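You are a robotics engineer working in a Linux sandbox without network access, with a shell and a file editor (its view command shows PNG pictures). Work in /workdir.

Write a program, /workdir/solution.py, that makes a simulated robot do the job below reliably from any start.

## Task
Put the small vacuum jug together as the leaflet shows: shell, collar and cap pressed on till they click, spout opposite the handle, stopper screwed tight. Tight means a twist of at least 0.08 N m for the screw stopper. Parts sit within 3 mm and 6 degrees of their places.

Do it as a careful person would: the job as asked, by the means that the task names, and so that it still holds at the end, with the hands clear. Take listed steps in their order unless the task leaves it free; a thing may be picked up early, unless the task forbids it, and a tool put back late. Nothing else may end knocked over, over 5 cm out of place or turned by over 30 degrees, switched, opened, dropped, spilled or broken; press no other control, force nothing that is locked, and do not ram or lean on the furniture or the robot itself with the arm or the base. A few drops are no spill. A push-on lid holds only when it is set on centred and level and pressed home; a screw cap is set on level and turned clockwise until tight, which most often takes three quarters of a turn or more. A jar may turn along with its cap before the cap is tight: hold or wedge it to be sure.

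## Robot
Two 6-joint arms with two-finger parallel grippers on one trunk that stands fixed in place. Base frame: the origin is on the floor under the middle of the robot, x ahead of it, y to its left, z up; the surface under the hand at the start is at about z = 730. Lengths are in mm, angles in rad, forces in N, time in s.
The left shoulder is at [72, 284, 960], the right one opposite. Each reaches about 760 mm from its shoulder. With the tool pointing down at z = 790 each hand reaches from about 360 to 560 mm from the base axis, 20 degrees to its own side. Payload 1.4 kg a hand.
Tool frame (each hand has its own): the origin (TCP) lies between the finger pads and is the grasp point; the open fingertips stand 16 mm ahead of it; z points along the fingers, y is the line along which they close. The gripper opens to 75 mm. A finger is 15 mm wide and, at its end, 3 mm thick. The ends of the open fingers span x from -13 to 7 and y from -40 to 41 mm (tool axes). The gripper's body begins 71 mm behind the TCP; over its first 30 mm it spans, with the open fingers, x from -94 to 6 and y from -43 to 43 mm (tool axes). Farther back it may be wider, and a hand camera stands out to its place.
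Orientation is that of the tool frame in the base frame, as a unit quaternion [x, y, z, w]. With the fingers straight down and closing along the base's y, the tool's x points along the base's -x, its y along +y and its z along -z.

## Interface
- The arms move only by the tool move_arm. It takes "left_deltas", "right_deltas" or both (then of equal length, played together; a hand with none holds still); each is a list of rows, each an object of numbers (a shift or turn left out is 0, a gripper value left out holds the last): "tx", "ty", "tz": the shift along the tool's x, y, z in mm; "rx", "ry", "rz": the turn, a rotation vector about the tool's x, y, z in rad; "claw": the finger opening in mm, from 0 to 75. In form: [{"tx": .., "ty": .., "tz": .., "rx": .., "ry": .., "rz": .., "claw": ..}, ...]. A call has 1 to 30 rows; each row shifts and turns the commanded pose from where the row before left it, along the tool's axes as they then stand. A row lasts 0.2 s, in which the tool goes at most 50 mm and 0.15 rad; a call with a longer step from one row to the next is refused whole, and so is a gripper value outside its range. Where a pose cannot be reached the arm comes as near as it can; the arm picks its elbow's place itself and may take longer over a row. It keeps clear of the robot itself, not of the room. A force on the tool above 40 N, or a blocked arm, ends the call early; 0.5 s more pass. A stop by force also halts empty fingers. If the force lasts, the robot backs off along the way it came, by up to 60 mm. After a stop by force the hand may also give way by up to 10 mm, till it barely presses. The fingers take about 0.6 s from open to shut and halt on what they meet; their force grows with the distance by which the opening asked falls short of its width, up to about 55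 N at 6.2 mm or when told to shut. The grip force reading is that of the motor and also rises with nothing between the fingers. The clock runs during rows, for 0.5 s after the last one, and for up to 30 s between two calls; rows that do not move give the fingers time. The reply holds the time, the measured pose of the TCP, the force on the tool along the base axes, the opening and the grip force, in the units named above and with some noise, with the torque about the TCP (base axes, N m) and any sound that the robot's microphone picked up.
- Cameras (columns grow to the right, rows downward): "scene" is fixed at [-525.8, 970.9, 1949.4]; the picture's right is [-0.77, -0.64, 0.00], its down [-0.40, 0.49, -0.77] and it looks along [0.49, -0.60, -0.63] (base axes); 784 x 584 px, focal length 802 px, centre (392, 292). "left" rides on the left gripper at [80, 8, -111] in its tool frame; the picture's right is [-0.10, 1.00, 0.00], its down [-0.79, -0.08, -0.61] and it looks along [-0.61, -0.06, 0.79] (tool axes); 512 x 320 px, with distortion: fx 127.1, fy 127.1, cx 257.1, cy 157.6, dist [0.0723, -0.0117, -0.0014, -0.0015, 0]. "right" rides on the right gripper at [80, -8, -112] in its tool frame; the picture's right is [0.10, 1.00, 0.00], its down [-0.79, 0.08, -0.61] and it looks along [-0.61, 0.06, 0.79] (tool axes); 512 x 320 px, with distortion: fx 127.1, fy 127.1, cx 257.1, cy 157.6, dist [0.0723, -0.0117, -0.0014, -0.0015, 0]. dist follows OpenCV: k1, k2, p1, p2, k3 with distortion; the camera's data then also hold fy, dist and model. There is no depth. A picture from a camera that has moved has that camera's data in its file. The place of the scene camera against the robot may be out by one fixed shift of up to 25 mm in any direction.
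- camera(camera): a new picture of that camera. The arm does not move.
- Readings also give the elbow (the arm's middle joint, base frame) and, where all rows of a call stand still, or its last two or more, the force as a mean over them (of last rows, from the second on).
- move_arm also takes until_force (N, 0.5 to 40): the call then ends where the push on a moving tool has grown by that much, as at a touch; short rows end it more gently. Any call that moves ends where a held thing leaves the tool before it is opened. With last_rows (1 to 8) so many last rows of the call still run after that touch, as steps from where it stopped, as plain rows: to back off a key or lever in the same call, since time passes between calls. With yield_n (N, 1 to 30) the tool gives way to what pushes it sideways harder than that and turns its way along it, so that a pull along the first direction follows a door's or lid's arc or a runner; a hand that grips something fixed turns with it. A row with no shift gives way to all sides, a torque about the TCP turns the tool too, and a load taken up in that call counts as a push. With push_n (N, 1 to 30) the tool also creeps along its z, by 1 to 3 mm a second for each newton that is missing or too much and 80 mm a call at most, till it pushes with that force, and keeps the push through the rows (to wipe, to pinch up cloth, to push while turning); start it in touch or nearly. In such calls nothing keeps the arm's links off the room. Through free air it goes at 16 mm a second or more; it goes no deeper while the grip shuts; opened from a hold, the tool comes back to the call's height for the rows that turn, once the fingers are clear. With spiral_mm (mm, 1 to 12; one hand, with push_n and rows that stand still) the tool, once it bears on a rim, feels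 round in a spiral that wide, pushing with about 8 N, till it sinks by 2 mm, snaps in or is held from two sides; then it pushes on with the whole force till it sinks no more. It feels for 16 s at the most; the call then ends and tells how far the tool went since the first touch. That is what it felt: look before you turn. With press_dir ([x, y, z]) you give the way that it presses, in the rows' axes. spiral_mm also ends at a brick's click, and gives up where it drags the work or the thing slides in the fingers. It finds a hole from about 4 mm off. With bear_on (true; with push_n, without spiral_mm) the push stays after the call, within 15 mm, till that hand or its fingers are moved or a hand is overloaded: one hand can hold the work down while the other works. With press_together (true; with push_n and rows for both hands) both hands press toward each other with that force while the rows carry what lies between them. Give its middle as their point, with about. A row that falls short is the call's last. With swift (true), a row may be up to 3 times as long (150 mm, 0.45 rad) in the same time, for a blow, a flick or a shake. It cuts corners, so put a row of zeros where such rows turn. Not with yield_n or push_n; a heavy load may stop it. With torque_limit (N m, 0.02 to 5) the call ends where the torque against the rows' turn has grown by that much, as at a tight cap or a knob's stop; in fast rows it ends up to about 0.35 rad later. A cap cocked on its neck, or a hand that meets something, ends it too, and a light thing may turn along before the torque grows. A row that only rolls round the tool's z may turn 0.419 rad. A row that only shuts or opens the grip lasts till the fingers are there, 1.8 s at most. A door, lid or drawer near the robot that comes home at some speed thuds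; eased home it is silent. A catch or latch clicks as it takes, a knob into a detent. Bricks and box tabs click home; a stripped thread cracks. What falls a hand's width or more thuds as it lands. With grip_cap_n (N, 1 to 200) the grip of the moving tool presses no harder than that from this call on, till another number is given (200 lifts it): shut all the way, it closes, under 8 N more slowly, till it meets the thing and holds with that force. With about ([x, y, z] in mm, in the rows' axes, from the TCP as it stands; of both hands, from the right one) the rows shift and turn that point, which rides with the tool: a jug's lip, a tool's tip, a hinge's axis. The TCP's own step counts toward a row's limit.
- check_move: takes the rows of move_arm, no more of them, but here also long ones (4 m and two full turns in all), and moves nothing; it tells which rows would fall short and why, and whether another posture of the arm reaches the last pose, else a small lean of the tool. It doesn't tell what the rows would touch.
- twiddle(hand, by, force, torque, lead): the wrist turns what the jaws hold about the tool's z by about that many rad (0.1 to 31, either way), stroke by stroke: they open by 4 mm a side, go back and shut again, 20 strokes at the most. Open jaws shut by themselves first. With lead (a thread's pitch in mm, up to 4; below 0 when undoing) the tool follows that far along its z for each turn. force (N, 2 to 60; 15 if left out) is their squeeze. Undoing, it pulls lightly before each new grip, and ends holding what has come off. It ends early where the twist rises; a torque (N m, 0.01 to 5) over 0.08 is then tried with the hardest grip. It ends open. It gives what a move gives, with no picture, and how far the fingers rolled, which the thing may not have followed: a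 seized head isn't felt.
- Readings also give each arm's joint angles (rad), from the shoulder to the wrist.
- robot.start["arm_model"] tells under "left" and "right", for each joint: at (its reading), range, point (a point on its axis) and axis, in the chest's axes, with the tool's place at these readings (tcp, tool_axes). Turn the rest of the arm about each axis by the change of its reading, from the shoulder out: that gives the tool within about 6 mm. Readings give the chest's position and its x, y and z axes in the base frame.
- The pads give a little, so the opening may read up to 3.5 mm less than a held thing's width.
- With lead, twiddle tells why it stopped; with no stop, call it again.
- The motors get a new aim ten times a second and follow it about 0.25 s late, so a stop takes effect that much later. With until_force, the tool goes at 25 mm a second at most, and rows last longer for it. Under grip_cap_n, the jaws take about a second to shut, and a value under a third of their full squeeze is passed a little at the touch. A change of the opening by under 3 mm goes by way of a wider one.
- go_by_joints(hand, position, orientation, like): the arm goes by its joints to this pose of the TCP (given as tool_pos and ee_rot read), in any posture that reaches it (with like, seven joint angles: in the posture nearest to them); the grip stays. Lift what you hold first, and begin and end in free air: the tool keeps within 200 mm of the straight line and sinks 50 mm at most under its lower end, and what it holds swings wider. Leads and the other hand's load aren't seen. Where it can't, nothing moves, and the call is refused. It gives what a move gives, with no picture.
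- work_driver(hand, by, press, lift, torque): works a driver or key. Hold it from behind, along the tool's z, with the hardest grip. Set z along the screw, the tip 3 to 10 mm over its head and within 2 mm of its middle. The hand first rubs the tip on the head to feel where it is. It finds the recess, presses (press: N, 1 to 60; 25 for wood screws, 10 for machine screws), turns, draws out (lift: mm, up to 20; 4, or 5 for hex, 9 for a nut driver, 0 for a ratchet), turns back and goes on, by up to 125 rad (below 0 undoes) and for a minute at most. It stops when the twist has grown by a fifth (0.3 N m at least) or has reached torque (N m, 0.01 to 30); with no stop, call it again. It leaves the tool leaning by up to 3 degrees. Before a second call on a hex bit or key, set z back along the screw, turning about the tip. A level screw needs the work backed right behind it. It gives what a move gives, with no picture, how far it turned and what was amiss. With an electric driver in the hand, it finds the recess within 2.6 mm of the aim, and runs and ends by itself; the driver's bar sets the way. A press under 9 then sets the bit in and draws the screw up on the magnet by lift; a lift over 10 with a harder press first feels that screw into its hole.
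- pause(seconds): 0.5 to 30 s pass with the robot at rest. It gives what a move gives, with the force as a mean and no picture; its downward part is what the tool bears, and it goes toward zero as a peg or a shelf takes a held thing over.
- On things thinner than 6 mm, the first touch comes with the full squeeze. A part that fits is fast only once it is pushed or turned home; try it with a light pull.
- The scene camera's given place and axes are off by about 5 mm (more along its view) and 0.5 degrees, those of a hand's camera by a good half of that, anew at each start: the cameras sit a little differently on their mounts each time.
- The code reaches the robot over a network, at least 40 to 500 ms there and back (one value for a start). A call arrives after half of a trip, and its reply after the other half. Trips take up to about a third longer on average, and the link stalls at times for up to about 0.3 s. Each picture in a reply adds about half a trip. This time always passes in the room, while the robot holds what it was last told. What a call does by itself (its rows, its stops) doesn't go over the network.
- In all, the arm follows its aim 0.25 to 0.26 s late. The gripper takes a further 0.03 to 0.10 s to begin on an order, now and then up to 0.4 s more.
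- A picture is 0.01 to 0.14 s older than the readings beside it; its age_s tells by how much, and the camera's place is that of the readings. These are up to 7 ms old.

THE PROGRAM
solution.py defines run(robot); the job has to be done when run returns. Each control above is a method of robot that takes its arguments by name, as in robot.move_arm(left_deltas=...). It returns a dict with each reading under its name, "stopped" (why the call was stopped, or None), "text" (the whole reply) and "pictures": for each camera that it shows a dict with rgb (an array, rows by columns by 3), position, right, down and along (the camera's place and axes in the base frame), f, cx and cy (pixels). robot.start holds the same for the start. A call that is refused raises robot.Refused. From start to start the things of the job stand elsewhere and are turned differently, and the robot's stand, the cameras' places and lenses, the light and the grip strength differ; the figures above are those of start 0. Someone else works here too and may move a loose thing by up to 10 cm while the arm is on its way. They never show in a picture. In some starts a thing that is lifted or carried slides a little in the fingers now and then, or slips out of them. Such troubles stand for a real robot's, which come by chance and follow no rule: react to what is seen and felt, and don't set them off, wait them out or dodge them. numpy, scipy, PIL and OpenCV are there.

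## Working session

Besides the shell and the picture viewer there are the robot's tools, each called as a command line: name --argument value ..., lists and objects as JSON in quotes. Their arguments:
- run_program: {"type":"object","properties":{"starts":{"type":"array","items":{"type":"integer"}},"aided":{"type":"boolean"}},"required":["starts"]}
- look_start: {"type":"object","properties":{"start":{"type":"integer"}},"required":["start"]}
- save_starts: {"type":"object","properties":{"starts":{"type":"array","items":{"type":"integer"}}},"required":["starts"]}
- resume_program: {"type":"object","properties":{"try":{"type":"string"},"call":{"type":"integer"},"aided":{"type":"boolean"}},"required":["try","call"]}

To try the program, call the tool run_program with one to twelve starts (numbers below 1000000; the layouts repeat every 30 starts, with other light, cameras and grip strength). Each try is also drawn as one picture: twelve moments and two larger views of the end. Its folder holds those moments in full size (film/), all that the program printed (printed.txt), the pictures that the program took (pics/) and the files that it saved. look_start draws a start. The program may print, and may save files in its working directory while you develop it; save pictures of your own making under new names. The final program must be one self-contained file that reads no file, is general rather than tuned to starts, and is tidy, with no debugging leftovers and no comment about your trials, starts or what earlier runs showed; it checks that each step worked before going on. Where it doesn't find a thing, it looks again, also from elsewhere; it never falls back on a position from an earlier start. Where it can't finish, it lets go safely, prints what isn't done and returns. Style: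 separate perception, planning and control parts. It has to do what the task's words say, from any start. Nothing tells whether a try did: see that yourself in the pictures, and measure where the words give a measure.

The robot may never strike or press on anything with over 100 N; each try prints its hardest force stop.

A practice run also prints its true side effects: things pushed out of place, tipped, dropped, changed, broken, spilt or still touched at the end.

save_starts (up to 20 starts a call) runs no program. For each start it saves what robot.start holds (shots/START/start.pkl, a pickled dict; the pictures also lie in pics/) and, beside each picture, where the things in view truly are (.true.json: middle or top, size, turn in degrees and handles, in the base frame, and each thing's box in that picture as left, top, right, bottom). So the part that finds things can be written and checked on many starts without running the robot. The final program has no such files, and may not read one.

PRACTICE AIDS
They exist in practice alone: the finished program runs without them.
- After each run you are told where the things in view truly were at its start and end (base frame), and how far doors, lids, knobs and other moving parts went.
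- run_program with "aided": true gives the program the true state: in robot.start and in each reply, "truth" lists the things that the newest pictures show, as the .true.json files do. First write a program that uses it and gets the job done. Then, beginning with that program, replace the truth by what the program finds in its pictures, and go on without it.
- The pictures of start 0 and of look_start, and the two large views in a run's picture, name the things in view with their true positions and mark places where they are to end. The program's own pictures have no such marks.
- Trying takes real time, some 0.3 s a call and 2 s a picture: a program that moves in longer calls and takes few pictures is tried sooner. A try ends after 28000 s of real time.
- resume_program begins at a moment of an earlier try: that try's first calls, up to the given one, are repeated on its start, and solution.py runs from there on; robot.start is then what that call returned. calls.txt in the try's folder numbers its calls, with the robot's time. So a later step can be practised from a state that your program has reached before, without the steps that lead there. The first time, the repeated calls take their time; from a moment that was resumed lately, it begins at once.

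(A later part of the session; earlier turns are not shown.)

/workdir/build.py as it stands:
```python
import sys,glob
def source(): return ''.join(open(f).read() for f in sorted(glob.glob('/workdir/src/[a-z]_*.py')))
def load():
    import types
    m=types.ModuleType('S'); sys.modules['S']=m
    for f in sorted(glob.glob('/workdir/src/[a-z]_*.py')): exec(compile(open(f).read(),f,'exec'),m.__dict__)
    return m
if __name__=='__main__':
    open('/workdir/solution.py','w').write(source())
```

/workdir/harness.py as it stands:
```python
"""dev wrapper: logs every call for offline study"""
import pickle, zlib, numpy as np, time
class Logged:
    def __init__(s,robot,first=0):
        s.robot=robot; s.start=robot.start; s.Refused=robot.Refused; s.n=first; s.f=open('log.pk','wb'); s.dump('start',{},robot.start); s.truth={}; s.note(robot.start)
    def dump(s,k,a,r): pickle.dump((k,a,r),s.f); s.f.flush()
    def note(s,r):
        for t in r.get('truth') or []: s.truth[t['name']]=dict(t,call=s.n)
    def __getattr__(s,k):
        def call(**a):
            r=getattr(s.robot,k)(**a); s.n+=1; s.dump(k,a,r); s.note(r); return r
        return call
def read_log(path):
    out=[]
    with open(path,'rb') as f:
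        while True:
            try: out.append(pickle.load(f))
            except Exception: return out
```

```bash
cd /workdir; ls; wc -l src/*.py ex.py dv.py harness.py build.py
```

```text
__pycache__
an1.py
an10.py
an2.py
an3.py
an4.py
an5.py
an6.py
an7.py
an8.py
an9.py
build.py
devlib.py
dv.py
ex.py
geo.py
harness.py
pics
plot.py
runs
shots
solution.py
src
start0
t1.py
t2.py
t3.py
t4.py
t5.py
v
  318 src/a_model.py
  218 src/b_world.py
  163 src/c_fit.py
  150 src/e_plan.py
  137 src/f_control.py
  140 ex.py
   55 dv.py
   18 harness.py
    9 build.py
 1208 total
```

```bash
cd /workdir; cat src/a_model.py src/b_world.py
```

```text
"""Assembles the small vacuum jug with two soft, uncalibrated arms.

Model:      shapes of the parts and of the robot, and the arms' kinematics.
Perception: finds the parts and fits their outlines in the pictures; one filter holds
            the parts' poses together with the errors of the arms and cameras.
Planning:   chooses grips, the place of the jug, viewpoints and free paths.
Control:    moves the arms against their friction, and grips, sets on and presses.
Job:        the leaflet's steps, each checked before the next one begins.

Lengths are in mm, angles in rad. "World" is the base frame with the table top at TABLE.
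"""
import itertools

import cv2
import numpy as np
from scipy.spatial.distance import cdist
from scipy.spatial.transform import Rotation

# ======================================================================================
# Model
# ======================================================================================

TABLE = 730.0
HANDS = ("left", "right")
OTHER = {"left": "right", "right": "left"}
UP = np.array([0.0, 0.0, 1.0])
DEG = np.pi / 180
OPEN = 75.0


def unit(v):
    return v / np.maximum(np.linalg.norm(v, axis=-1, keepdims=True), 1e-9)


def wrap(angle):
    return (angle + np.pi) % (2 * np.pi) - np.pi


def skew(v):
    return np.array([[0, -v[2], v[1]], [v[2], 0, -v[0]], [-v[1], v[0], 0.0]])


def rot(vector):
    angle = np.linalg.norm(vector)
    k = skew(np.asarray(vector) / max(angle, 1e-12))
    return np.eye(3) + np.sin(angle) * k + (1 - np.cos(angle)) * k @ k


def rotvec(matrix):
    return Rotation.from_matrix(matrix).as_rotvec()


def nearest_rotation(matrix):
    u, _, v = np.linalg.svd(np.array(matrix, float))
    return u @ v


def heading(v):
    return np.arctan2(v[1], v[0])


class Pose:
    """A rigid placement: position p and rotation matrix R."""

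    def __init__(self, p=(0, 0, 0), R=np.eye(3)):
        self.p, self.R = np.array(p, float), np.array(R, float)

    def __matmul__(self, other):
        return Pose(self.apply(other.p), self.R @ other.R)

    def inv(self):
        return Pose(-self.R.T @ self.p, self.R.T)

    def apply(self, points):
        return np.asarray(points) @ self.R.T + self.p

    def local(self, points):
        return (np.asarray(points) - self.p) @ self.R

    def shifted(self, shift):
        return Pose(self.p + shift, self.R)

    @property
    def yaw(self):
        return heading(self.R[:, 0])

    @property
    def tilt(self):
        return np.arccos(np.clip(self.R[2, 2], -1, 1))


def standing(xy, yaw=0.0, height=0.0):
    """An upright pose on the table, or `height` above it."""
    return Pose([xy[0], xy[1], TABLE + height], rot(UP * yaw))


def crosses(profile, points, eye):
    """Whether the lines from the points to the eye meet the surface swept by a profile."""
    a, d = profile, np.roll(profile, -1, 0) - profile
    nr, nz = np.where(np.abs(d[:, 1]) < 1e-3, 1e-3, d[:, 1]), -d[:, 0]
    ray = unit(eye - points)
    u = nr * a[:, 0] + nz * (a[:, 1] - points[:, 2:])
    v = -nz * ray[:, 2:]
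    qa = nr ** 2 * (ray[:, :2] ** 2).sum(1)[:, None] - v * v
    qb = nr ** 2 * (ray[:, :2] * points[:, :2]).sum(1)[:, None] - u * v
    qc = nr ** 2 * (points[:, :2] ** 2).sum(1)[:, None] - u * u
    disc = qb * qb - qa * qc
    hit = np.zeros(len(points), bool)
    for sign in (-1, 1):
        t = (-qb + sign * np.sqrt(np.maximum(disc, 0))) / np.where(qa == 0, 1e-12, qa)
        r, z = (u + t * v) / nr, points[:, 2:] + t * ray[:, 2:]
        s = ((r - a[:, 0]) * d[:, 0] + (z - a[:, 1]) * d[:, 1]) / (d * d).sum(1)
        hit |= ((disc > 0) & (t > 0) & (r > 0) & (s >= 0) & (s <= 1)).any(1)
    return hit


class Shape:
    """A solid of revolution about z, standing on z = 0, with optional tubes (handle, spout).

    The profile runs anticlockwise through corners (radius, height, edge, crease); the last two
    say how well that rim shows where it is the part's edge, and where it lies within the part.
    """

    def __init__(self, profile, tubes=()):
        corners = np.array(profile, float)
        self.profile, self.weights = corners[:, :2], corners[:, 2:]
        self.radius, self.height = self.profile.max(0)
        self.steps = np.roll(self.profile, -1, 0) - self.profile
        self.normals = unit(np.stack([self.steps[:, 1], -self.steps[:, 0]], 1))
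        self.tubes = np.array(tubes, float).reshape(-1, 3)
        outer = self.profile[:np.argmax(self.profile[:, 1]) + 1]
        outer = outer[outer[:, 0] > 0]
        self.outer = np.vstack([[0, 0], outer, [0, self.height]])
        self.cover = np.vstack([[0, -1], outer + [1.5, 0], [0, self.height + 1]])
        self.cover[1, 1] -= 1
        self.cover[-2, 1] += 1
        self.bound = np.hypot(max([self.radius] + list(self.tubes[:, 0] + self.tubes[:, 2])), self.height / 2)
        self.tube_balls = np.zeros((0, 4))
        for a, b in zip(self.tubes, self.tubes[1:]):
            x, z, r = np.linspace(a, b, 2 + int(np.linalg.norm(b - a) / 5)).T
            self.tube_balls = np.vstack([self.tube_balls, np.stack([x, 0 * x, z, r], 1)])

    def outline(self, eye, spacing):
        """Visible outline as seen from `eye`: points, tangents, outward directions, weights, ids."""
        rho, toward = np.hypot(eye[0], eye[1]), heading(eye)
        found = []
        for k, (r, z) in enumerate(self.profile):
            (nr, nz), step = self.normals[k], self.steps[k]
            if self.weights[k].any():
                a = toward + np.linspace(0, 2 * np.pi, max(12, int(2 * np.pi * r / spacing)), endpoint=False)
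                radial = np.stack([np.cos(a), np.sin(a), 0 * a], 1)
                out = unit(self.normals[k - 1] + self.normals[k])
                faces = [n[0] * (rho * np.cos(a - toward) - r) + n[1] * (eye[2] - z) > 0
                         for n in (self.normals[k - 1], self.normals[k])]
                edge_on = faces[0] != faces[1]
                found.append((r * radial + z * UP, np.cross(UP, radial), out[0] * radial + out[1] * UP,
                              np.where(edge_on, *self.weights[k]), np.where(edge_on, k, 50 + k)))
            cosine = (nr * r + nz * (z - eye[2])) / (nr * rho) if nr > 0.2 and rho > 1 else 2
            count = int(np.linalg.norm(step) / spacing)
            if abs(cosine) < 1 and count > 2:
                along = self.profile[k] + step * ((np.arange(count) + 0.5) / count)[:, None]
                for a in toward + np.array([-1, 1]) * np.arccos(cosine):
                    plane = np.array([[np.cos(a), np.sin(a), 0], UP])
                    found.append((along @ plane, np.tile(unit(step) @ plane, (count, 1)),
                                  np.tile(self.normals[k] @ plane, (count, 1)),
                                  np.full(count, 0.9), np.full(count, 100 + k)))
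        body = sum(len(f[0]) for f in found)
        for k, (a, b) in enumerate(zip(self.tubes, self.tubes[1:])):
            count = 2 + int(np.linalg.norm(b - a) / spacing)
            x, z, r = np.linspace(a, b, count + 1)[1:].T
            middle, way = np.stack([x, 0 * x, z], 1), unit(np.array([b[0] - a[0], 0, b[1] - a[1]]))
            across = np.cross(way, unit(eye - middle))
            for side in (-1, 1):
                out = side * unit(across)
                found.append((middle + out * r[:, None], np.tile(way, (count, 1)), out,
                              0.5 * (np.linalg.norm(across, axis=1) > 0.4), np.full(count, 200 + k)))
        points, tangents, outward, weights, ids = (np.concatenate(f) for f in zip(*found))
        seen = (weights > 0) & ~crosses(self.profile, points + 0.3 * outward, eye)
        seen[:body] &= ~behind_balls(self.tube_balls + [0, 0, 0, 2], points[:body], eye)
        return points[seen], tangents[seen], outward[seen], weights[seen], ids[seen]

    def hides(self, points, eye):
        return crosses(self.cover, points, eye) | behind_balls(self.tube_balls + [0, 0, 0, 2], points, eye)

    def distance(self, points):
        """Distance of points from the filled shape, negative inside."""
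        rz = np.stack([np.hypot(points[:, 0], points[:, 1]), points[:, 2]], 1)
        a, d = self.outer[:-1], np.diff(self.outer, axis=0)
        s = np.clip(((rz[:, None] - a) * d).sum(2) / (d * d).sum(1), 0, 1)
        gap = np.linalg.norm(rz[:, None] - a - s[..., None] * d, axis=2).min(1)
        inside = rz[:, 0] < np.interp(rz[:, 1], self.outer[1:-1, 1], self.outer[1:-1, 0], 0, 0)
        gap = np.where(inside, -gap, gap)
        if len(self.tube_balls):
            reach = np.linalg.norm(points[:, None] - self.tube_balls[:, :3], axis=2) - self.tube_balls[:, 3]
            gap = np.minimum(gap, reach.min(1))
        return gap

    def balls(self):
        """Small balls (x, y, z, radius) over the shape's outside."""
        a = np.linspace(0, 2 * np.pi, 10, endpoint=False)
        rings = [np.stack([(r - 3) * np.cos(a), (r - 3) * np.sin(a), 0 * a + np.clip(z, 3, self.height - 3),
                           0 * a + 3], 1) for r, z in self.outer[1:-1]]
        return np.vstack(rings + [self.tube_balls[::2]])


def behind_balls(balls, points, eye):
    """Whether any ball (x, y, z, radius) lies between a point and the eye."""
    if not len(balls) or not len(points):
        return np.zeros(len(points), bool)
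    ray, centres = points - eye, balls[:, :3] - eye
    length = np.linalg.norm(ray, axis=1)[:, None]
    along = ray @ centres.T / length
    miss = (centres ** 2).sum(1) - along ** 2
    return ((miss < balls[:, 3] ** 2) & (along > 0) & (along < length)).any(1)


SHAPES = {
    "foot": Shape([(0, 0, 0, 0), (54, 0, 1, 1), (54, 12, 1, 0.5), (49, 12, 0, 0), (49, 19, 0, 0), (47.6, 22.8, 0.7, 0),
                   (46, 23, 0.4, 0.7), (46, 12, 0, 0), (31, 12, 0, 0), (31, 19, 0.2, 0), (28, 19, 0.1, 0.2),
                   (28, 12, 0, 0), (0, 12, 0, 0)]),
    "buffer": Shape([(20.6, 0, 0.5, 0), (27, 0.3, 1, 0.8), (27, 15.6, 1, 0.4), (20.6, 16, 0.6, 0.8)]),
    "liner": Shape([(0, 0, 0, 0), (19, 0, 0.5, 0), (19, 10, 0, 0), (32, 13, 0, 0), (40, 22, 0.8, 0), (40, 90.4, 0.8, 0),
                    (21.2, 118.3, 0.3, 0.2), (21, 150, 0.9, 0.4), (17.3, 150, 0.7, 0.8), (17.3, 100, 0, 0), (0, 100, 0, 0)]),
    "shell": Shape([(50.5, 0, 0, 0), (53.5, 0, 1, 0.7), (47.8, 96.4, 0.9, 0), (28, 131, 0, 0), (29.6, 131.5, 0.6, 0.3),
                    (29.6, 133.5, 0.8, 0.4), (25.8, 134, 0, 0), (25.8, 148, 0.9, 0.5), (22.5, 148, 0.9, 0.6),
                    (22.5, 130, 0.2, 0), (45, 96, 0, 0)],
                   [(53, 96, 6), (80, 94, 6), (91, 84, 6), (91, 45, 6), (82, 34, 6), (56, 32, 6)]),
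    "seal": Shape([(22, 0, 0.4, 0), (25.4, 0, 0.7, 0.8), (25.5, 10, 1, 1), (17, 10, 1, 1), (17.2, 6, 0.7, 0), (22, 6, 0, 0)]),
    "collar": Shape([(27, 0, 0, 0), (29.5, 0, 1, 0.6), (29.6, 41, 1, 0.6), (22.5, 41, 0.4, 0.6), (22.5, 29, 0, 0),
                     (17.3, 29, 0.5, 0.5), (17.3, 20, 0, 0), (27, 20, 0, 0)], [(31, 34, 7), (44, 38, 3)]),
    "infuser": Shape([(0, 0, 0, 0), (15.7, 0, 0.8, 0.3), (15.8, 54, 0, 0), (20.4, 54, 0.7, 0.4), (20.5, 56, 0.7, 0.6),
                      (16, 56, 0, 0), (16, 80, 0.7, 0.2), (13.3, 80, 0.9, 0.8), (13.3, 2, 0, 0), (0, 2, 0, 0)]),
    "stopper": Shape([(0, 0, 0, 0), (21, 0, 0.7, 0.2), (21, 8, 0, 0), (27, 8, 0.9, 0.9), (27, 25.5, 0.8, 0),
                      (25.8, 27, 1, 0.4), (0, 27, 0, 0)]),
    "cap": Shape([(0, 0, 0, 0), (30, 0, 0.8, 0.6), (30, 10.8, 1, 0.8), (20, 15, 0.7, 0.4), (0, 15, 0, 0)]),
}


class Kinematics:
    """Forward and inverse kinematics of one arm, from the robot's own description."""

    JOINTS = [0, 1, 3, 4, 5, 6]

    def __init__(self, model, chest):
        self.at = np.array(model["at"])[self.JOINTS]
        self.limits = np.array(model["range"])[self.JOINTS]
        self.points = np.array(model["point"])[self.JOINTS] + chest
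        self.axes = unit(np.array(model["axis"])[self.JOINTS])
        self.tool = Pose(np.array(model["tcp"]) + chest, nearest_rotation(np.array(model["tool_axes"]).T))
        self.square = np.array([0, 0, 1, 1, 1, 0]) * np.pi / 2
        tool, points, axes = self.chain(self.square)
        wrist = points[5] + axes[5] * ((points[4] - points[5]) @ axes[5])
        self.base, self.wrist, self.square_turn = points[0], tool.local(wrist), tool.R
        self.signs = np.round(axes[range(6), [2, 1, 1, 1, 0, 2]])
        self.links = [complex(v[2], v[0]) for v in np.diff(np.vstack([points[:4], wrist]), axis=0)]
        straight = self.square[2] + np.angle(self.links[1] / self.links[2])
        self.limits[2, 0] = straight + 5 * DEG

    def chain(self, q):
        """The tool's pose, and a point on each joint's axis with that axis."""
        turns = Rotation.from_rotvec(self.axes * (q - self.at)[:, None]).as_matrix()
        R, p, points, axes = np.eye(3), np.zeros(3), [], []
        for point, axis, turn in zip(self.points, self.axes, turns):
            points.append(R @ point + p)
            axes.append(R @ axis)
            R = R @ turn
            p = points[-1] - R @ point
        return Pose(p, R) @ self.tool, np.array(points), np.array(axes)

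    def forward(self, q):
        return self.chain(q)[0]

    def inverse(self, tool):
        """Joint angles with the elbow up, or None out of reach; limits are not checked."""
        w = tool.apply(self.wrist) - self.base
        swing = heading(w)
        m = rot(-swing * UP) @ tool.R @ self.square_turn.T
        pitch, lean, spin = np.arctan2(m[0, 2], m[2, 2]), -np.arcsin(np.clip(m[1, 2], -1, 1)), np.arctan2(m[1, 0], m[1, 1])
        target = complex(w[2], np.hypot(w[0], w[1])) - self.links[0] - self.links[3] * np.exp(1j * pitch)
        a, b, d = abs(self.links[1]), abs(self.links[2]), abs(target)
        if not abs(a - b) < d < a + b:
            return None
        upper = np.angle(target) - np.arccos((a * a + d * d - b * b) / (2 * a * d))
        shoulder = upper - np.angle(self.links[1])
        fore = np.angle((target - a * np.exp(1j * upper)) / self.links[2])
        return self.square + self.signs * np.array([swing, shoulder, fore - shoulder, wrap(pitch - fore), lean, spin])

    def slack(self, q):
        """How far the nearest joint is from its end."""
        return min((q - self.limits[:, 0]).min(), (self.limits[:, 1] - q).min())


def row_of_balls(a, b, count):
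    return np.linspace(np.array(a, float), np.array(b, float), count)


def gripper_balls(gap):
    """Balls (x, y, z, radius) in the tool frame that fill the gripper; the fingers come first."""
    finger = np.vstack([row_of_balls((4, 2, 13, 3), (2, 5, -20, 5), 7), row_of_balls((-6, 2, 13, 3), (-28, 5, -15, 5), 7),
                        row_of_balls((-4, 8, -15, 8), (-8, 17, -58, 15), 4), row_of_balls((-36, 7, -28, 7), (-88, 8, -62, 8), 6),
                        row_of_balls((-24, 12, -35, 12), (-45, 16, -58, 14), 3)]) + [0, gap / 2, 0, 0]
    body = [(x, y, -84, 20) for x in (-12, -44, -76) for y in (-30, 0, 30)]
    return np.vstack([finger, finger * [1, -1, 1, 1], body, row_of_balls((-44, 0, -115, 34), (-44, 0, -175, 36), 3),
                      row_of_balls((0, 0, -125, 12), (55, 0, -122, 12), 4), [(86, 0, -118, 24)]])


def link_balls(points):
    """Balls along the upper arm, the forearm and the wrist, from the points on the joints' axes."""
    ends = [np.append(points[i], r) for i, r in ((1, 50), (2, 50), (3, 42), (4, 42))]
    return np.vstack([row_of_balls(a, b, n) for a, b, n in zip(ends, ends[1:], (5, 6, 2))])


FINGER_BALLS, LINK_BALLS = 54, 13


def placed(pose, balls):
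    return np.column_stack([pose.apply(balls[:, :3]), balls[:, 3]])


# ======================================================================================
# Perception
# ======================================================================================

class Picture:
    """One camera picture with its lens, and the pose that the robot gave for it."""

    def __init__(self, camera, data):
        self.camera, self.rgb = camera, np.asarray(data["rgb"])
        self.given = Pose(data["position"], nearest_rotation(np.array([data["right"], data["down"], data["along"]]).T))
        self.focal = np.array([data["f"], data.get("fy", data["f"])], float)
        self.centre = np.array([data["cx"], data["cy"]], float)
        self.dist = np.array(data.get("dist", np.zeros(5)), float)
        self.size = np.array(self.rgb.shape[1::-1])
        self.smooth = cv2.GaussianBlur(self.rgb.astype(np.float32), (0, 0), 0.6)
        self.light = cv2.GaussianBlur((self.rgb.astype(np.float32) / 255) ** 2.2, (0, 0), 0.6)
        self.edges = edge_maps(self)
        self.joints, self.gaps = {}, {}

    def project(self, local):
        """Pixels of points given in the camera's frame."""
        depth = np.maximum(local[..., 2], 1e-3)
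        x, y = local[..., 0] / depth, local[..., 1] / depth
        k1, k2, p1, p2, k3 = self.dist
        r2 = np.minimum(x * x + y * y, 5.0)
        gain = 1 + r2 * (k1 + r2 * (k2 + r2 * k3))
        return np.stack([x * gain + 2 * p1 * x * y + p2 * (r2 + 2 * x * x),
                         y * gain + p1 * (r2 + 2 * y * y) + 2 * p2 * x * y], -1) * self.focal + self.centre

    def shows(self, local, border=4):
        pixels = self.project(local)
        return (((pixels >= border) & (pixels < self.size - 1 - border)).all(-1)
                & (local[..., 2] > 0.47 * np.linalg.norm(local, axis=-1)))

    def light_at(self, pixels):
        return cv2.remap(self.light, pixels.astype(np.float32), None, cv2.INTER_CUBIC,
                         borderMode=cv2.BORDER_REPLICATE)


class Joints:
    """An arm's joint readings, with the side of its play on which each gear lies."""

    def __init__(self, q, before=None):
        self.q = q
        self.play = np.zeros(6) if before is None else np.clip(before.play + (q - before.q) / (0.25 * DEG), -1, 1)


class World:
    """Kalman filter over the errors of the arms and cameras and the poses of the parts.

    A part's pose is held relative to its parent: the table (None), a hand or another part.
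    Every frame is returned with the 6 x n matrix that maps the state's errors to its twist.
    """

    ARM_ERRORS = {  # name: (means, standard deviations)
        "zero": (0, np.array([1, 2, 2.5, 4, 3, 3]) * DEG),
        "sag": (np.array([0, 0.04, 0.03, 0.5, 0.55, 0]) * DEG, np.array([0, 0.05, 0.15, 0.3, 0.25, 0]) * DEG),
        "play": (np.array([-0.11, -0.04, -0.02, -0.04, -0.09, -0.06]) * DEG, np.full(6, 0.04 * DEG)),
        "stray": (0, np.array([0.05, 0.05, 0.07, 0.1, 0.1, 0.1]) * DEG),
        "stand": (0, np.array([18, 18, 12, 1.5 * DEG, 1.5 * DEG, 0.1 * DEG])),
        "mount": (0, np.array([3, 2, 3, 0.3 * DEG, 0.3 * DEG, 0.3 * DEG])),
    }
    SCENE_ERROR = np.array([14, 14, 14, 0.5 * DEG, 0.5 * DEG, 0.5 * DEG])

    def __init__(self, start):
        names = [(h, k) for h in HANDS for k in self.ARM_ERRORS] + ["scene"] + list(SHAPES)
        self.slot = {name: slice(6 * i, 6 * i + 6) for i, name in enumerate(names)}
        self.x, spread = np.zeros(6 * len(names)), np.zeros(6 * len(names))
        for hand, (kind, (mean, deviation)) in itertools.product(HANDS, self.ARM_ERRORS.items()):
            self.x[self.slot[hand, kind]], spread[self.slot[hand, kind]] = mean, deviation
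        spread[self.slot["scene"]] = self.SCENE_ERROR
        self.P = np.diag(spread ** 2)
        self.kin = {h: Kinematics(start["arm_model"][h], np.array(start["chest position"])) for h in HANDS}
        self.lens = {h: Picture(h, start["pictures"][h]) for h in HANDS}
        self.mount = {h: self.kin[h].tool.inv() @ self.lens[h].given for h in HANDS}
        self.joints = {h: Joints(self.kin[h].at) for h in HANDS}
        self.gaps = {h: start[h + "_finger_gap"] for h in HANDS}
        self.parent, self.base, self.obstacles = {}, {}, np.zeros((0, 4))

    # ---- arms

    def note_tool(self, hand, read):
        """Takes in a reading of the tool's pose; the stray errors change as the joints turn."""
        q, before = self.kin[hand].inverse(read), self.joints[hand]
        if q is None:
            return
        self.joints[hand] = Joints(q, before)
        s = self.slot[hand, "stray"]
        kept = np.exp(-np.abs(q - before.q) / (15 * DEG) - 0.01)
        self.x[s] *= kept
        self.P[s] *= kept[:, None]
        self.P[:, s] *= kept
        self.P[s, s] += np.diag((1 - kept ** 2) * self.ARM_ERRORS["stray"][1] ** 2)

    def weight_torques(self, hand, q):
        """Rough torques (N m) of the arm's own weight on its joints."""
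        tool, points, axes = self.kin[hand].chain(q)
        centres = np.array([points[0], (points[1] + points[2]) / 2, (points[2] + points[3]) / 2,
                            points[4], points[5], tool.apply([-44, 0, -100])])
        weights = np.array([0, 15, 10, 4.5, 4, 7])
        moments = np.cumsum((centres * weights[:, None])[::-1], 0)[::-1] - points * np.cumsum(weights[::-1])[::-1, None]
        return (moments[:, 0] * axes[:, 1] - moments[:, 1] * axes[:, 0]) / 1000

    def joint_errors(self, hand, joints):
        factors = {"zero": np.ones(6), "sag": self.weight_torques(hand, joints.q), "play": joints.play, "stray": np.ones(6)}
        return sum(self.x[self.slot[hand, k]] * f for k, f in factors.items()), factors

    def stand(self, hand):
        error, base = self.x[self.slot[hand, "stand"]], self.kin[hand].base
        return Pose(base + error[:3], rot(error[3:])) @ Pose(-base)

    def true_chain(self, hand, joints):
        tool, points, axes = self.kin[hand].chain(joints.q + self.joint_errors(hand, joints)[0])
        stand = self.stand(hand)
        return stand @ tool, stand.apply(points), axes @ stand.R.T

    def tool(self, hand, joints=None):
        return self.true_chain(hand, joints or self.joints[hand])[0]

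    def reading_for(self, hand, tool):
        """The joint readings at which the tool truly has this pose, or None."""
        q = self.kin[hand].inverse(self.stand(hand).inv() @ tool)
        if q is None:
            return None
        joints = Joints(q - self.x[self.slot[hand, "zero"]])
        joints.play = self.joints[hand].play
        return q - self.joint_errors(hand, joints)[0]

    def arm_balls(self, hand, joints=None, gap=None, seen_from_hand=False):
        tool, points, _ = self.true_chain(hand, joints or self.joints[hand])
        gripper = placed(tool, gripper_balls(self.gaps[hand] if gap is None else gap))
        return np.vstack([gripper[:-5] if seen_from_hand else gripper, link_balls(points)])

    # ---- frames

    def frame(self, name, joints):
        """World pose and twist matrix of the table (None), a hand or a part."""
        G = np.zeros((6, len(self.x)))
        if name is None:
            return Pose(), G
        if name in HANDS:
            tool, points, axes = self.true_chain(name, joints[name])
            twists = np.vstack([np.cross(axes, tool.p - points).T, axes.T])
            for kind, factor in self.joint_errors(name, joints[name])[1].items():
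                G[:, self.slot[name, kind]] = twists * factor
            G[:, self.slot[name, "stand"]] = carry_twist(tool.p - points[0])
            return tool, G
        return self.child(*self.frame(self.parent[name], joints), self.base[name], self.slot[name])

    def child(self, parent, G, base, slot):
        error = self.x[slot]
        pose = parent @ Pose(base.p + error[:3], rot(error[3:]) @ base.R)
        G = carry_twist(pose.p - parent.p) @ G
        G[:, slot] += np.kron(np.eye(2), parent.R)
        return pose, G

    def camera_frame(self, picture):
        if picture.camera == "scene":
            return self.child(*self.frame(None, None), picture.given, self.slot["scene"])
        hand = picture.camera
        return self.child(*self.frame(hand, picture.joints), self.mount[hand], self.slot[hand, "mount"])

    def stamp(self, picture):
        """Notes in a new picture how the arms stand."""
        if picture.camera in HANDS:
            self.note_tool(picture.camera, picture.given @ self.mount[picture.camera].inv())
        picture.joints, picture.gaps = dict(self.joints), dict(self.gaps)
        return picture

    # ---- parts

    def pose(self, name):
        return self.frame(name, self.joints)[0]

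    def relative(self, name, other):
        return self.pose(other).inv() @ self.pose(name)

    def root(self, name):
        """The hand that carries the part, or None if it rests on the table or on what does."""
        while name in self.parent:
            name = self.parent[name]
        return name

    def put(self, name, parent, pose, spread):
        """Starts a part's estimate anew, at a world pose; the spread is in the parent's axes."""
        base = self.pose(parent).inv() @ pose
        s = self.slot[name]
        self.parent[name], self.base[name] = parent, base
        self.x[s], self.P[s], self.P[:, s] = 0, 0, 0
        self.P[s, s] = np.diag(np.square(spread))

    def put_on_table(self, name, xy, yaw, spread):
        self.put(name, None, standing(xy, yaw), [spread, spread, 0.2, 0.1 * DEG, 0.1 * DEG, 8 * DEG])

    def loosen(self, name, spread):
        s = self.slot[name]
        self.P[s, s] += np.diag(np.square(spread))

    def forget(self, name):
        self.parent.pop(name, None)

    def update(self, evidence, rounds=4):
        """Iterated filter step. evidence(round) gives, at the present state, information and pull."""
        prior, eye = self.x.copy(), np.eye(len(self.x))
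        for turn in range(rounds):
            information, pull = evidence(turn)
            gain = np.linalg.solve(eye + self.P @ information, self.P)
            self.x = prior + gain @ (pull + information @ (self.x - prior))
        self.P = (gain + gain.T) / 2


def carry_twist(shift):
    """Moves the reference point of a twist (shift, turn) by `shift`."""
    matrix = np.eye(6)
    matrix[:3, 3:] = -skew(shift)
    return matrix
```

```bash
cd /workdir; cat src/c_fit.py
```

```text
def edge_maps(picture, bins=8):
    """For each direction of an edge's normal, how clearly (0 to 1) each pixel shows such an edge."""
    gx, gy = (cv2.Sobel(picture.smooth, cv2.CV_32F, *order) / 8 for order in ((1, 0), (0, 1)))
    xx, xy, yy = (gx * gx).sum(2), (gx * gy).sum(2), (gy * gy).sum(2)
    angles = np.arange(bins) * np.pi / bins
    across = np.sqrt(np.maximum([c * c * xx + 2 * c * s * xy + s * s * yy
                                 for c, s in zip(np.cos(angles), np.sin(angles))], 0))
    clear = np.maximum(across - 1.5 * np.roll(across, bins // 2, 0), 0)
    return (clear / (clear + 6 + 0.5 * cv2.blur(np.sqrt(xx + yy), (5, 5)))).astype(np.float32) * 1.5


def hidden(world, picture, points, eye, own=None):
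    """Which world points the arms, or parts other than `own`, hide from the eye."""
    mask = behind_balls(picture.arms, points, eye)
    for name in world.parent:
        if name != own:
            pose, shape = picture.poses[name], SHAPES[name]
            bound = np.append(pose.apply([0, 0, shape.height / 2]), shape.bound + 3)
            near = ~mask & behind_balls(bound[None], points + 200 * unit(points - eye), eye)
            if near.any():
                mask[near] = shape.hides(pose.local(points[near]), pose.local(eye))
    return mask


class Outline:
    """The outline that a part should have in a picture, and how the filter's errors move it."""

    def __init__(self, world, picture, name, pose=None):
        camera, G_camera = picture.frame
        pose, G = world.frame(name, picture.joints) if pose is None else (pose, 0)
        self.name, self.picture, self.pose = name, picture, pose
        self.G = G - carry_twist(pose.p - camera.p) @ G_camera
        shape, eye = SHAPES[name], pose.local(camera.p)
        self.scale = picture.focal[0] / np.linalg.norm(eye - UP * shape.height / 2)
        points, tangents, outward, weights, ids = shape.outline(eye, max(1.5, 1.5 / self.scale))
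        points = pose.apply(points)
        keep = picture.shows(camera.local(points))
        keep[keep] = ~hidden(world, picture, points[keep], camera.p, name)
        self.share = weights[keep].sum() / max(weights.sum(), 1e-6)
        self.points, self.weights, self.ids = points[keep], weights[keep], ids[keep]
        self.pixels = picture.project(camera.local(self.points))
        flow = picture.project(camera.local(self.points[:, None] + 0.1 * np.eye(3))) - self.pixels[:, None]
        flow = np.concatenate([flow, np.cross((self.points - pose.p)[:, :, None], flow, axis=1)], 1) / 0.1
        along, out = (np.einsum("nk,nkp->np", v[keep] @ pose.R.T, flow[:, :3]) for v in (tangents, outward))
        normals = unit(along[:, ::-1] * [1, -1])
        self.normals = normals * np.where((normals * out).sum(1) < 0, -1, 1)[:, None]
        self.rows = np.einsum("nkp,np->nk", flow, self.normals)
        self.drift = flow.sum(0).T / max(len(flow), 1)

    @property
    def usable(self):
        return len(self.points) >= 14 and self.share > 0.12

    def likeness(self, shifts):
        """How well the picture's edges bear the outline out (0 to 1), for each shift in pixels."""
        maps = self.picture.edges
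        few = slice(None, None, 1 + len(self.points) // 200)
        bins = np.round(np.arctan2(*self.normals[few].T[::-1]) / np.pi * len(maps)).astype(int) % len(maps)
        at = np.clip(np.round(self.pixels[few] + shifts[:, None]).astype(int), 0, self.picture.size - 1)
        return maps[bins, at[..., 1], at[..., 0]] @ self.weights[few] / self.weights[few].sum()

    def matches(self, reach, count=4):
        """The best few (likeness, shift) within so many pixels."""
        steps = np.arange(-reach, reach + 1)
        shifts = np.stack(np.meshgrid(steps, steps), -1).reshape(-1, 2)
        score = self.likeness(shifts).reshape(len(steps), -1).astype(np.float32)
        peaks = np.flatnonzero(score >= cv2.dilate(score, np.ones((5, 5))))
        return [(score.flat[i], shifts[i]) for i in peaks[np.argsort(-score.flat[peaks])[:count]]]

    def offsets(self, reach):
        """Distance from each outline point to the edge in the picture, and that edge's clearness."""
        steps = np.arange(-reach - 1, reach + 1.01, 0.5)
        strip = self.picture.light_at(self.pixels[:, None] + steps[:, None] * self.normals[:, None])
        gain = 116 * np.maximum(strip.mean(1, keepdims=True), 0.004) ** -0.545
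        slope = np.linalg.norm((strip[:, 2:] - strip[:, :-2]) * gain, axis=2)
        left, middle, right, steps = slope[:, :-2], slope[:, 1:-1], slope[:, 2:], steps[2:-2]
        score = np.where((middle >= left) & (middle > right), middle * np.exp(-0.8 * (steps / reach) ** 2), 0)
        best = np.arange(len(score)), score.argmax(1)
        offset = steps[best[1]] + 0.25 * (left - right)[best] / np.minimum((left - 2 * middle + right)[best], -1e-6)
        return np.where(score[best] > 0, offset, 0), np.clip((middle[best] - 3) / 12, 0, 1) * (score[best] > 0)

    def evidence(self, reach):
        """Information and pull on the part's twist against the camera, from the edges near by."""
        offset, clear = self.offsets(reach)
        rims = self.ids[:, None] == np.unique(self.ids)
        A = np.hstack([self.rows, self.normals, np.ones((len(offset), 1)), rims])
        slack = np.diag(1 / np.r_[[30] * 3, [0.3] * 3, 0.12, 0.12, 0.25, [0.2] * rims.shape[1]] ** 2)
        residual = offset
        for width in (reach, reach / 3, reach / 4):
            w = self.weights * clear / (1 + (residual / width) ** 2) ** 2 / 0.6 ** 2
            H, pull = (A.T * w) @ A, (A.T * w) @ offset
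            residual = offset - A @ np.linalg.solve(H + slack + np.diag(np.r_[[1] * 3, [1e3] * 3, np.zeros(len(H) - 6)]), pull)
        self.support = np.average(clear * (np.abs(offset) < 1), weights=self.weights)
        mixed = H[:6, 6:] @ np.linalg.inv((H + slack)[6:, 6:])
        H, pull = H[:6, :6] - mixed @ H[6:, :6], pull[:6] - mixed @ pull[6:]
        soften = np.linalg.inv(np.eye(6) + H * np.array([0.1] * 3 + [0.15 * DEG] * 3) ** 2)
        return soften @ H, soften @ pull


def outlines(world, picture, names):
    """The usable outlines of the named parts, at the filter's present state."""
    picture.frame = world.camera_frame(picture)
    picture.poses = {name: world.frame(name, picture.joints)[0] for name in world.parent}
    picture.arms = np.vstack([world.arm_balls(hand, picture.joints[hand], picture.gaps[hand],
                                              seen_from_hand=hand == picture.camera) for hand in HANDS])
    found = [Outline(world, picture, name) for name in names]
    return [outline for outline in found if outline.usable]


def agreeing_shifts(world, shown):
    """Pairs outlines with matches in the picture so that all of them fit the filter's errors."""
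    A = np.vstack([o.drift @ o.G for o in shown])
    S = A @ world.P @ A.T
    S += np.diag(0.7 ** 2 + 0.03 ** 2 * np.diag(S))
    beam = [(0.0, [], np.zeros(0))]
    for k, outline in enumerate(shown):
        here = [2 * k, 2 * k + 1]
        reach = int(min(3.5 * np.sqrt(S[here, here].max()) + 1, 45))
        worth = min(len(outline.points), 120) / 3
        options, grown = outline.matches(reach), list(beam)
        for score, used, shifts in beam:
            gain = np.linalg.solve(S[np.ix_(used, used)], S[np.ix_(used, here)]).T if used else np.zeros((2, 0))
            spread = S[np.ix_(here, here)] - gain @ S[np.ix_(used, here)]
            for likeness, shift in options:
                miss = shift - gain @ shifts
                cost = miss @ np.linalg.solve(spread, miss) / 2 + np.log(np.linalg.det(spread)) / 2
                grown.append((score + worth * (likeness - LEAST_LIKENESS) - cost, used + here, np.r_[shifts, shift]))
        beam = sorted(grown, key=lambda b: -b[0])[:40]
    _, used, shifts = beam[0]
    return {shown[i // 2].name: shift for i, shift in zip(used[::2], shifts.reshape(-1, 2))}


LEAST_LIKENESS = 0.2


def fit_picture(world, picture, names):
    """Updates the filter with a picture. Gives, for each part in view, how well it was borne out."""
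    shown = outlines(world, picture, names)
    verdict = {outline.name: (0.0, outline.share) for outline in shown}
    reaches = [None, None, 3, 2, 1.5, 1.5]

    def evidence(turn):
        nonlocal shown
        if turn:
            shown = outlines(world, picture, list(verdict) if turn == 1 else [o.name for o in shown])
        information, pull = np.zeros_like(world.P), np.zeros(len(world.x))
        if reaches[turn] is None and shown:
            shifts = agreeing_shifts(world, shown)
            shown = [outline for outline in shown if outline.name in shifts]
        for outline in shown:
            if reaches[turn] is None:
                H, b = outline.drift.T @ outline.drift, outline.drift.T @ shifts[outline.name]
            else:
                H, b = outline.evidence(reaches[turn])
                verdict[outline.name] = outline.support, outline.share
            information += outline.G.T @ H @ outline.G
            pull += outline.G.T @ b
        return information, pull

    world.update(evidence, len(reaches))
    return verdict
```

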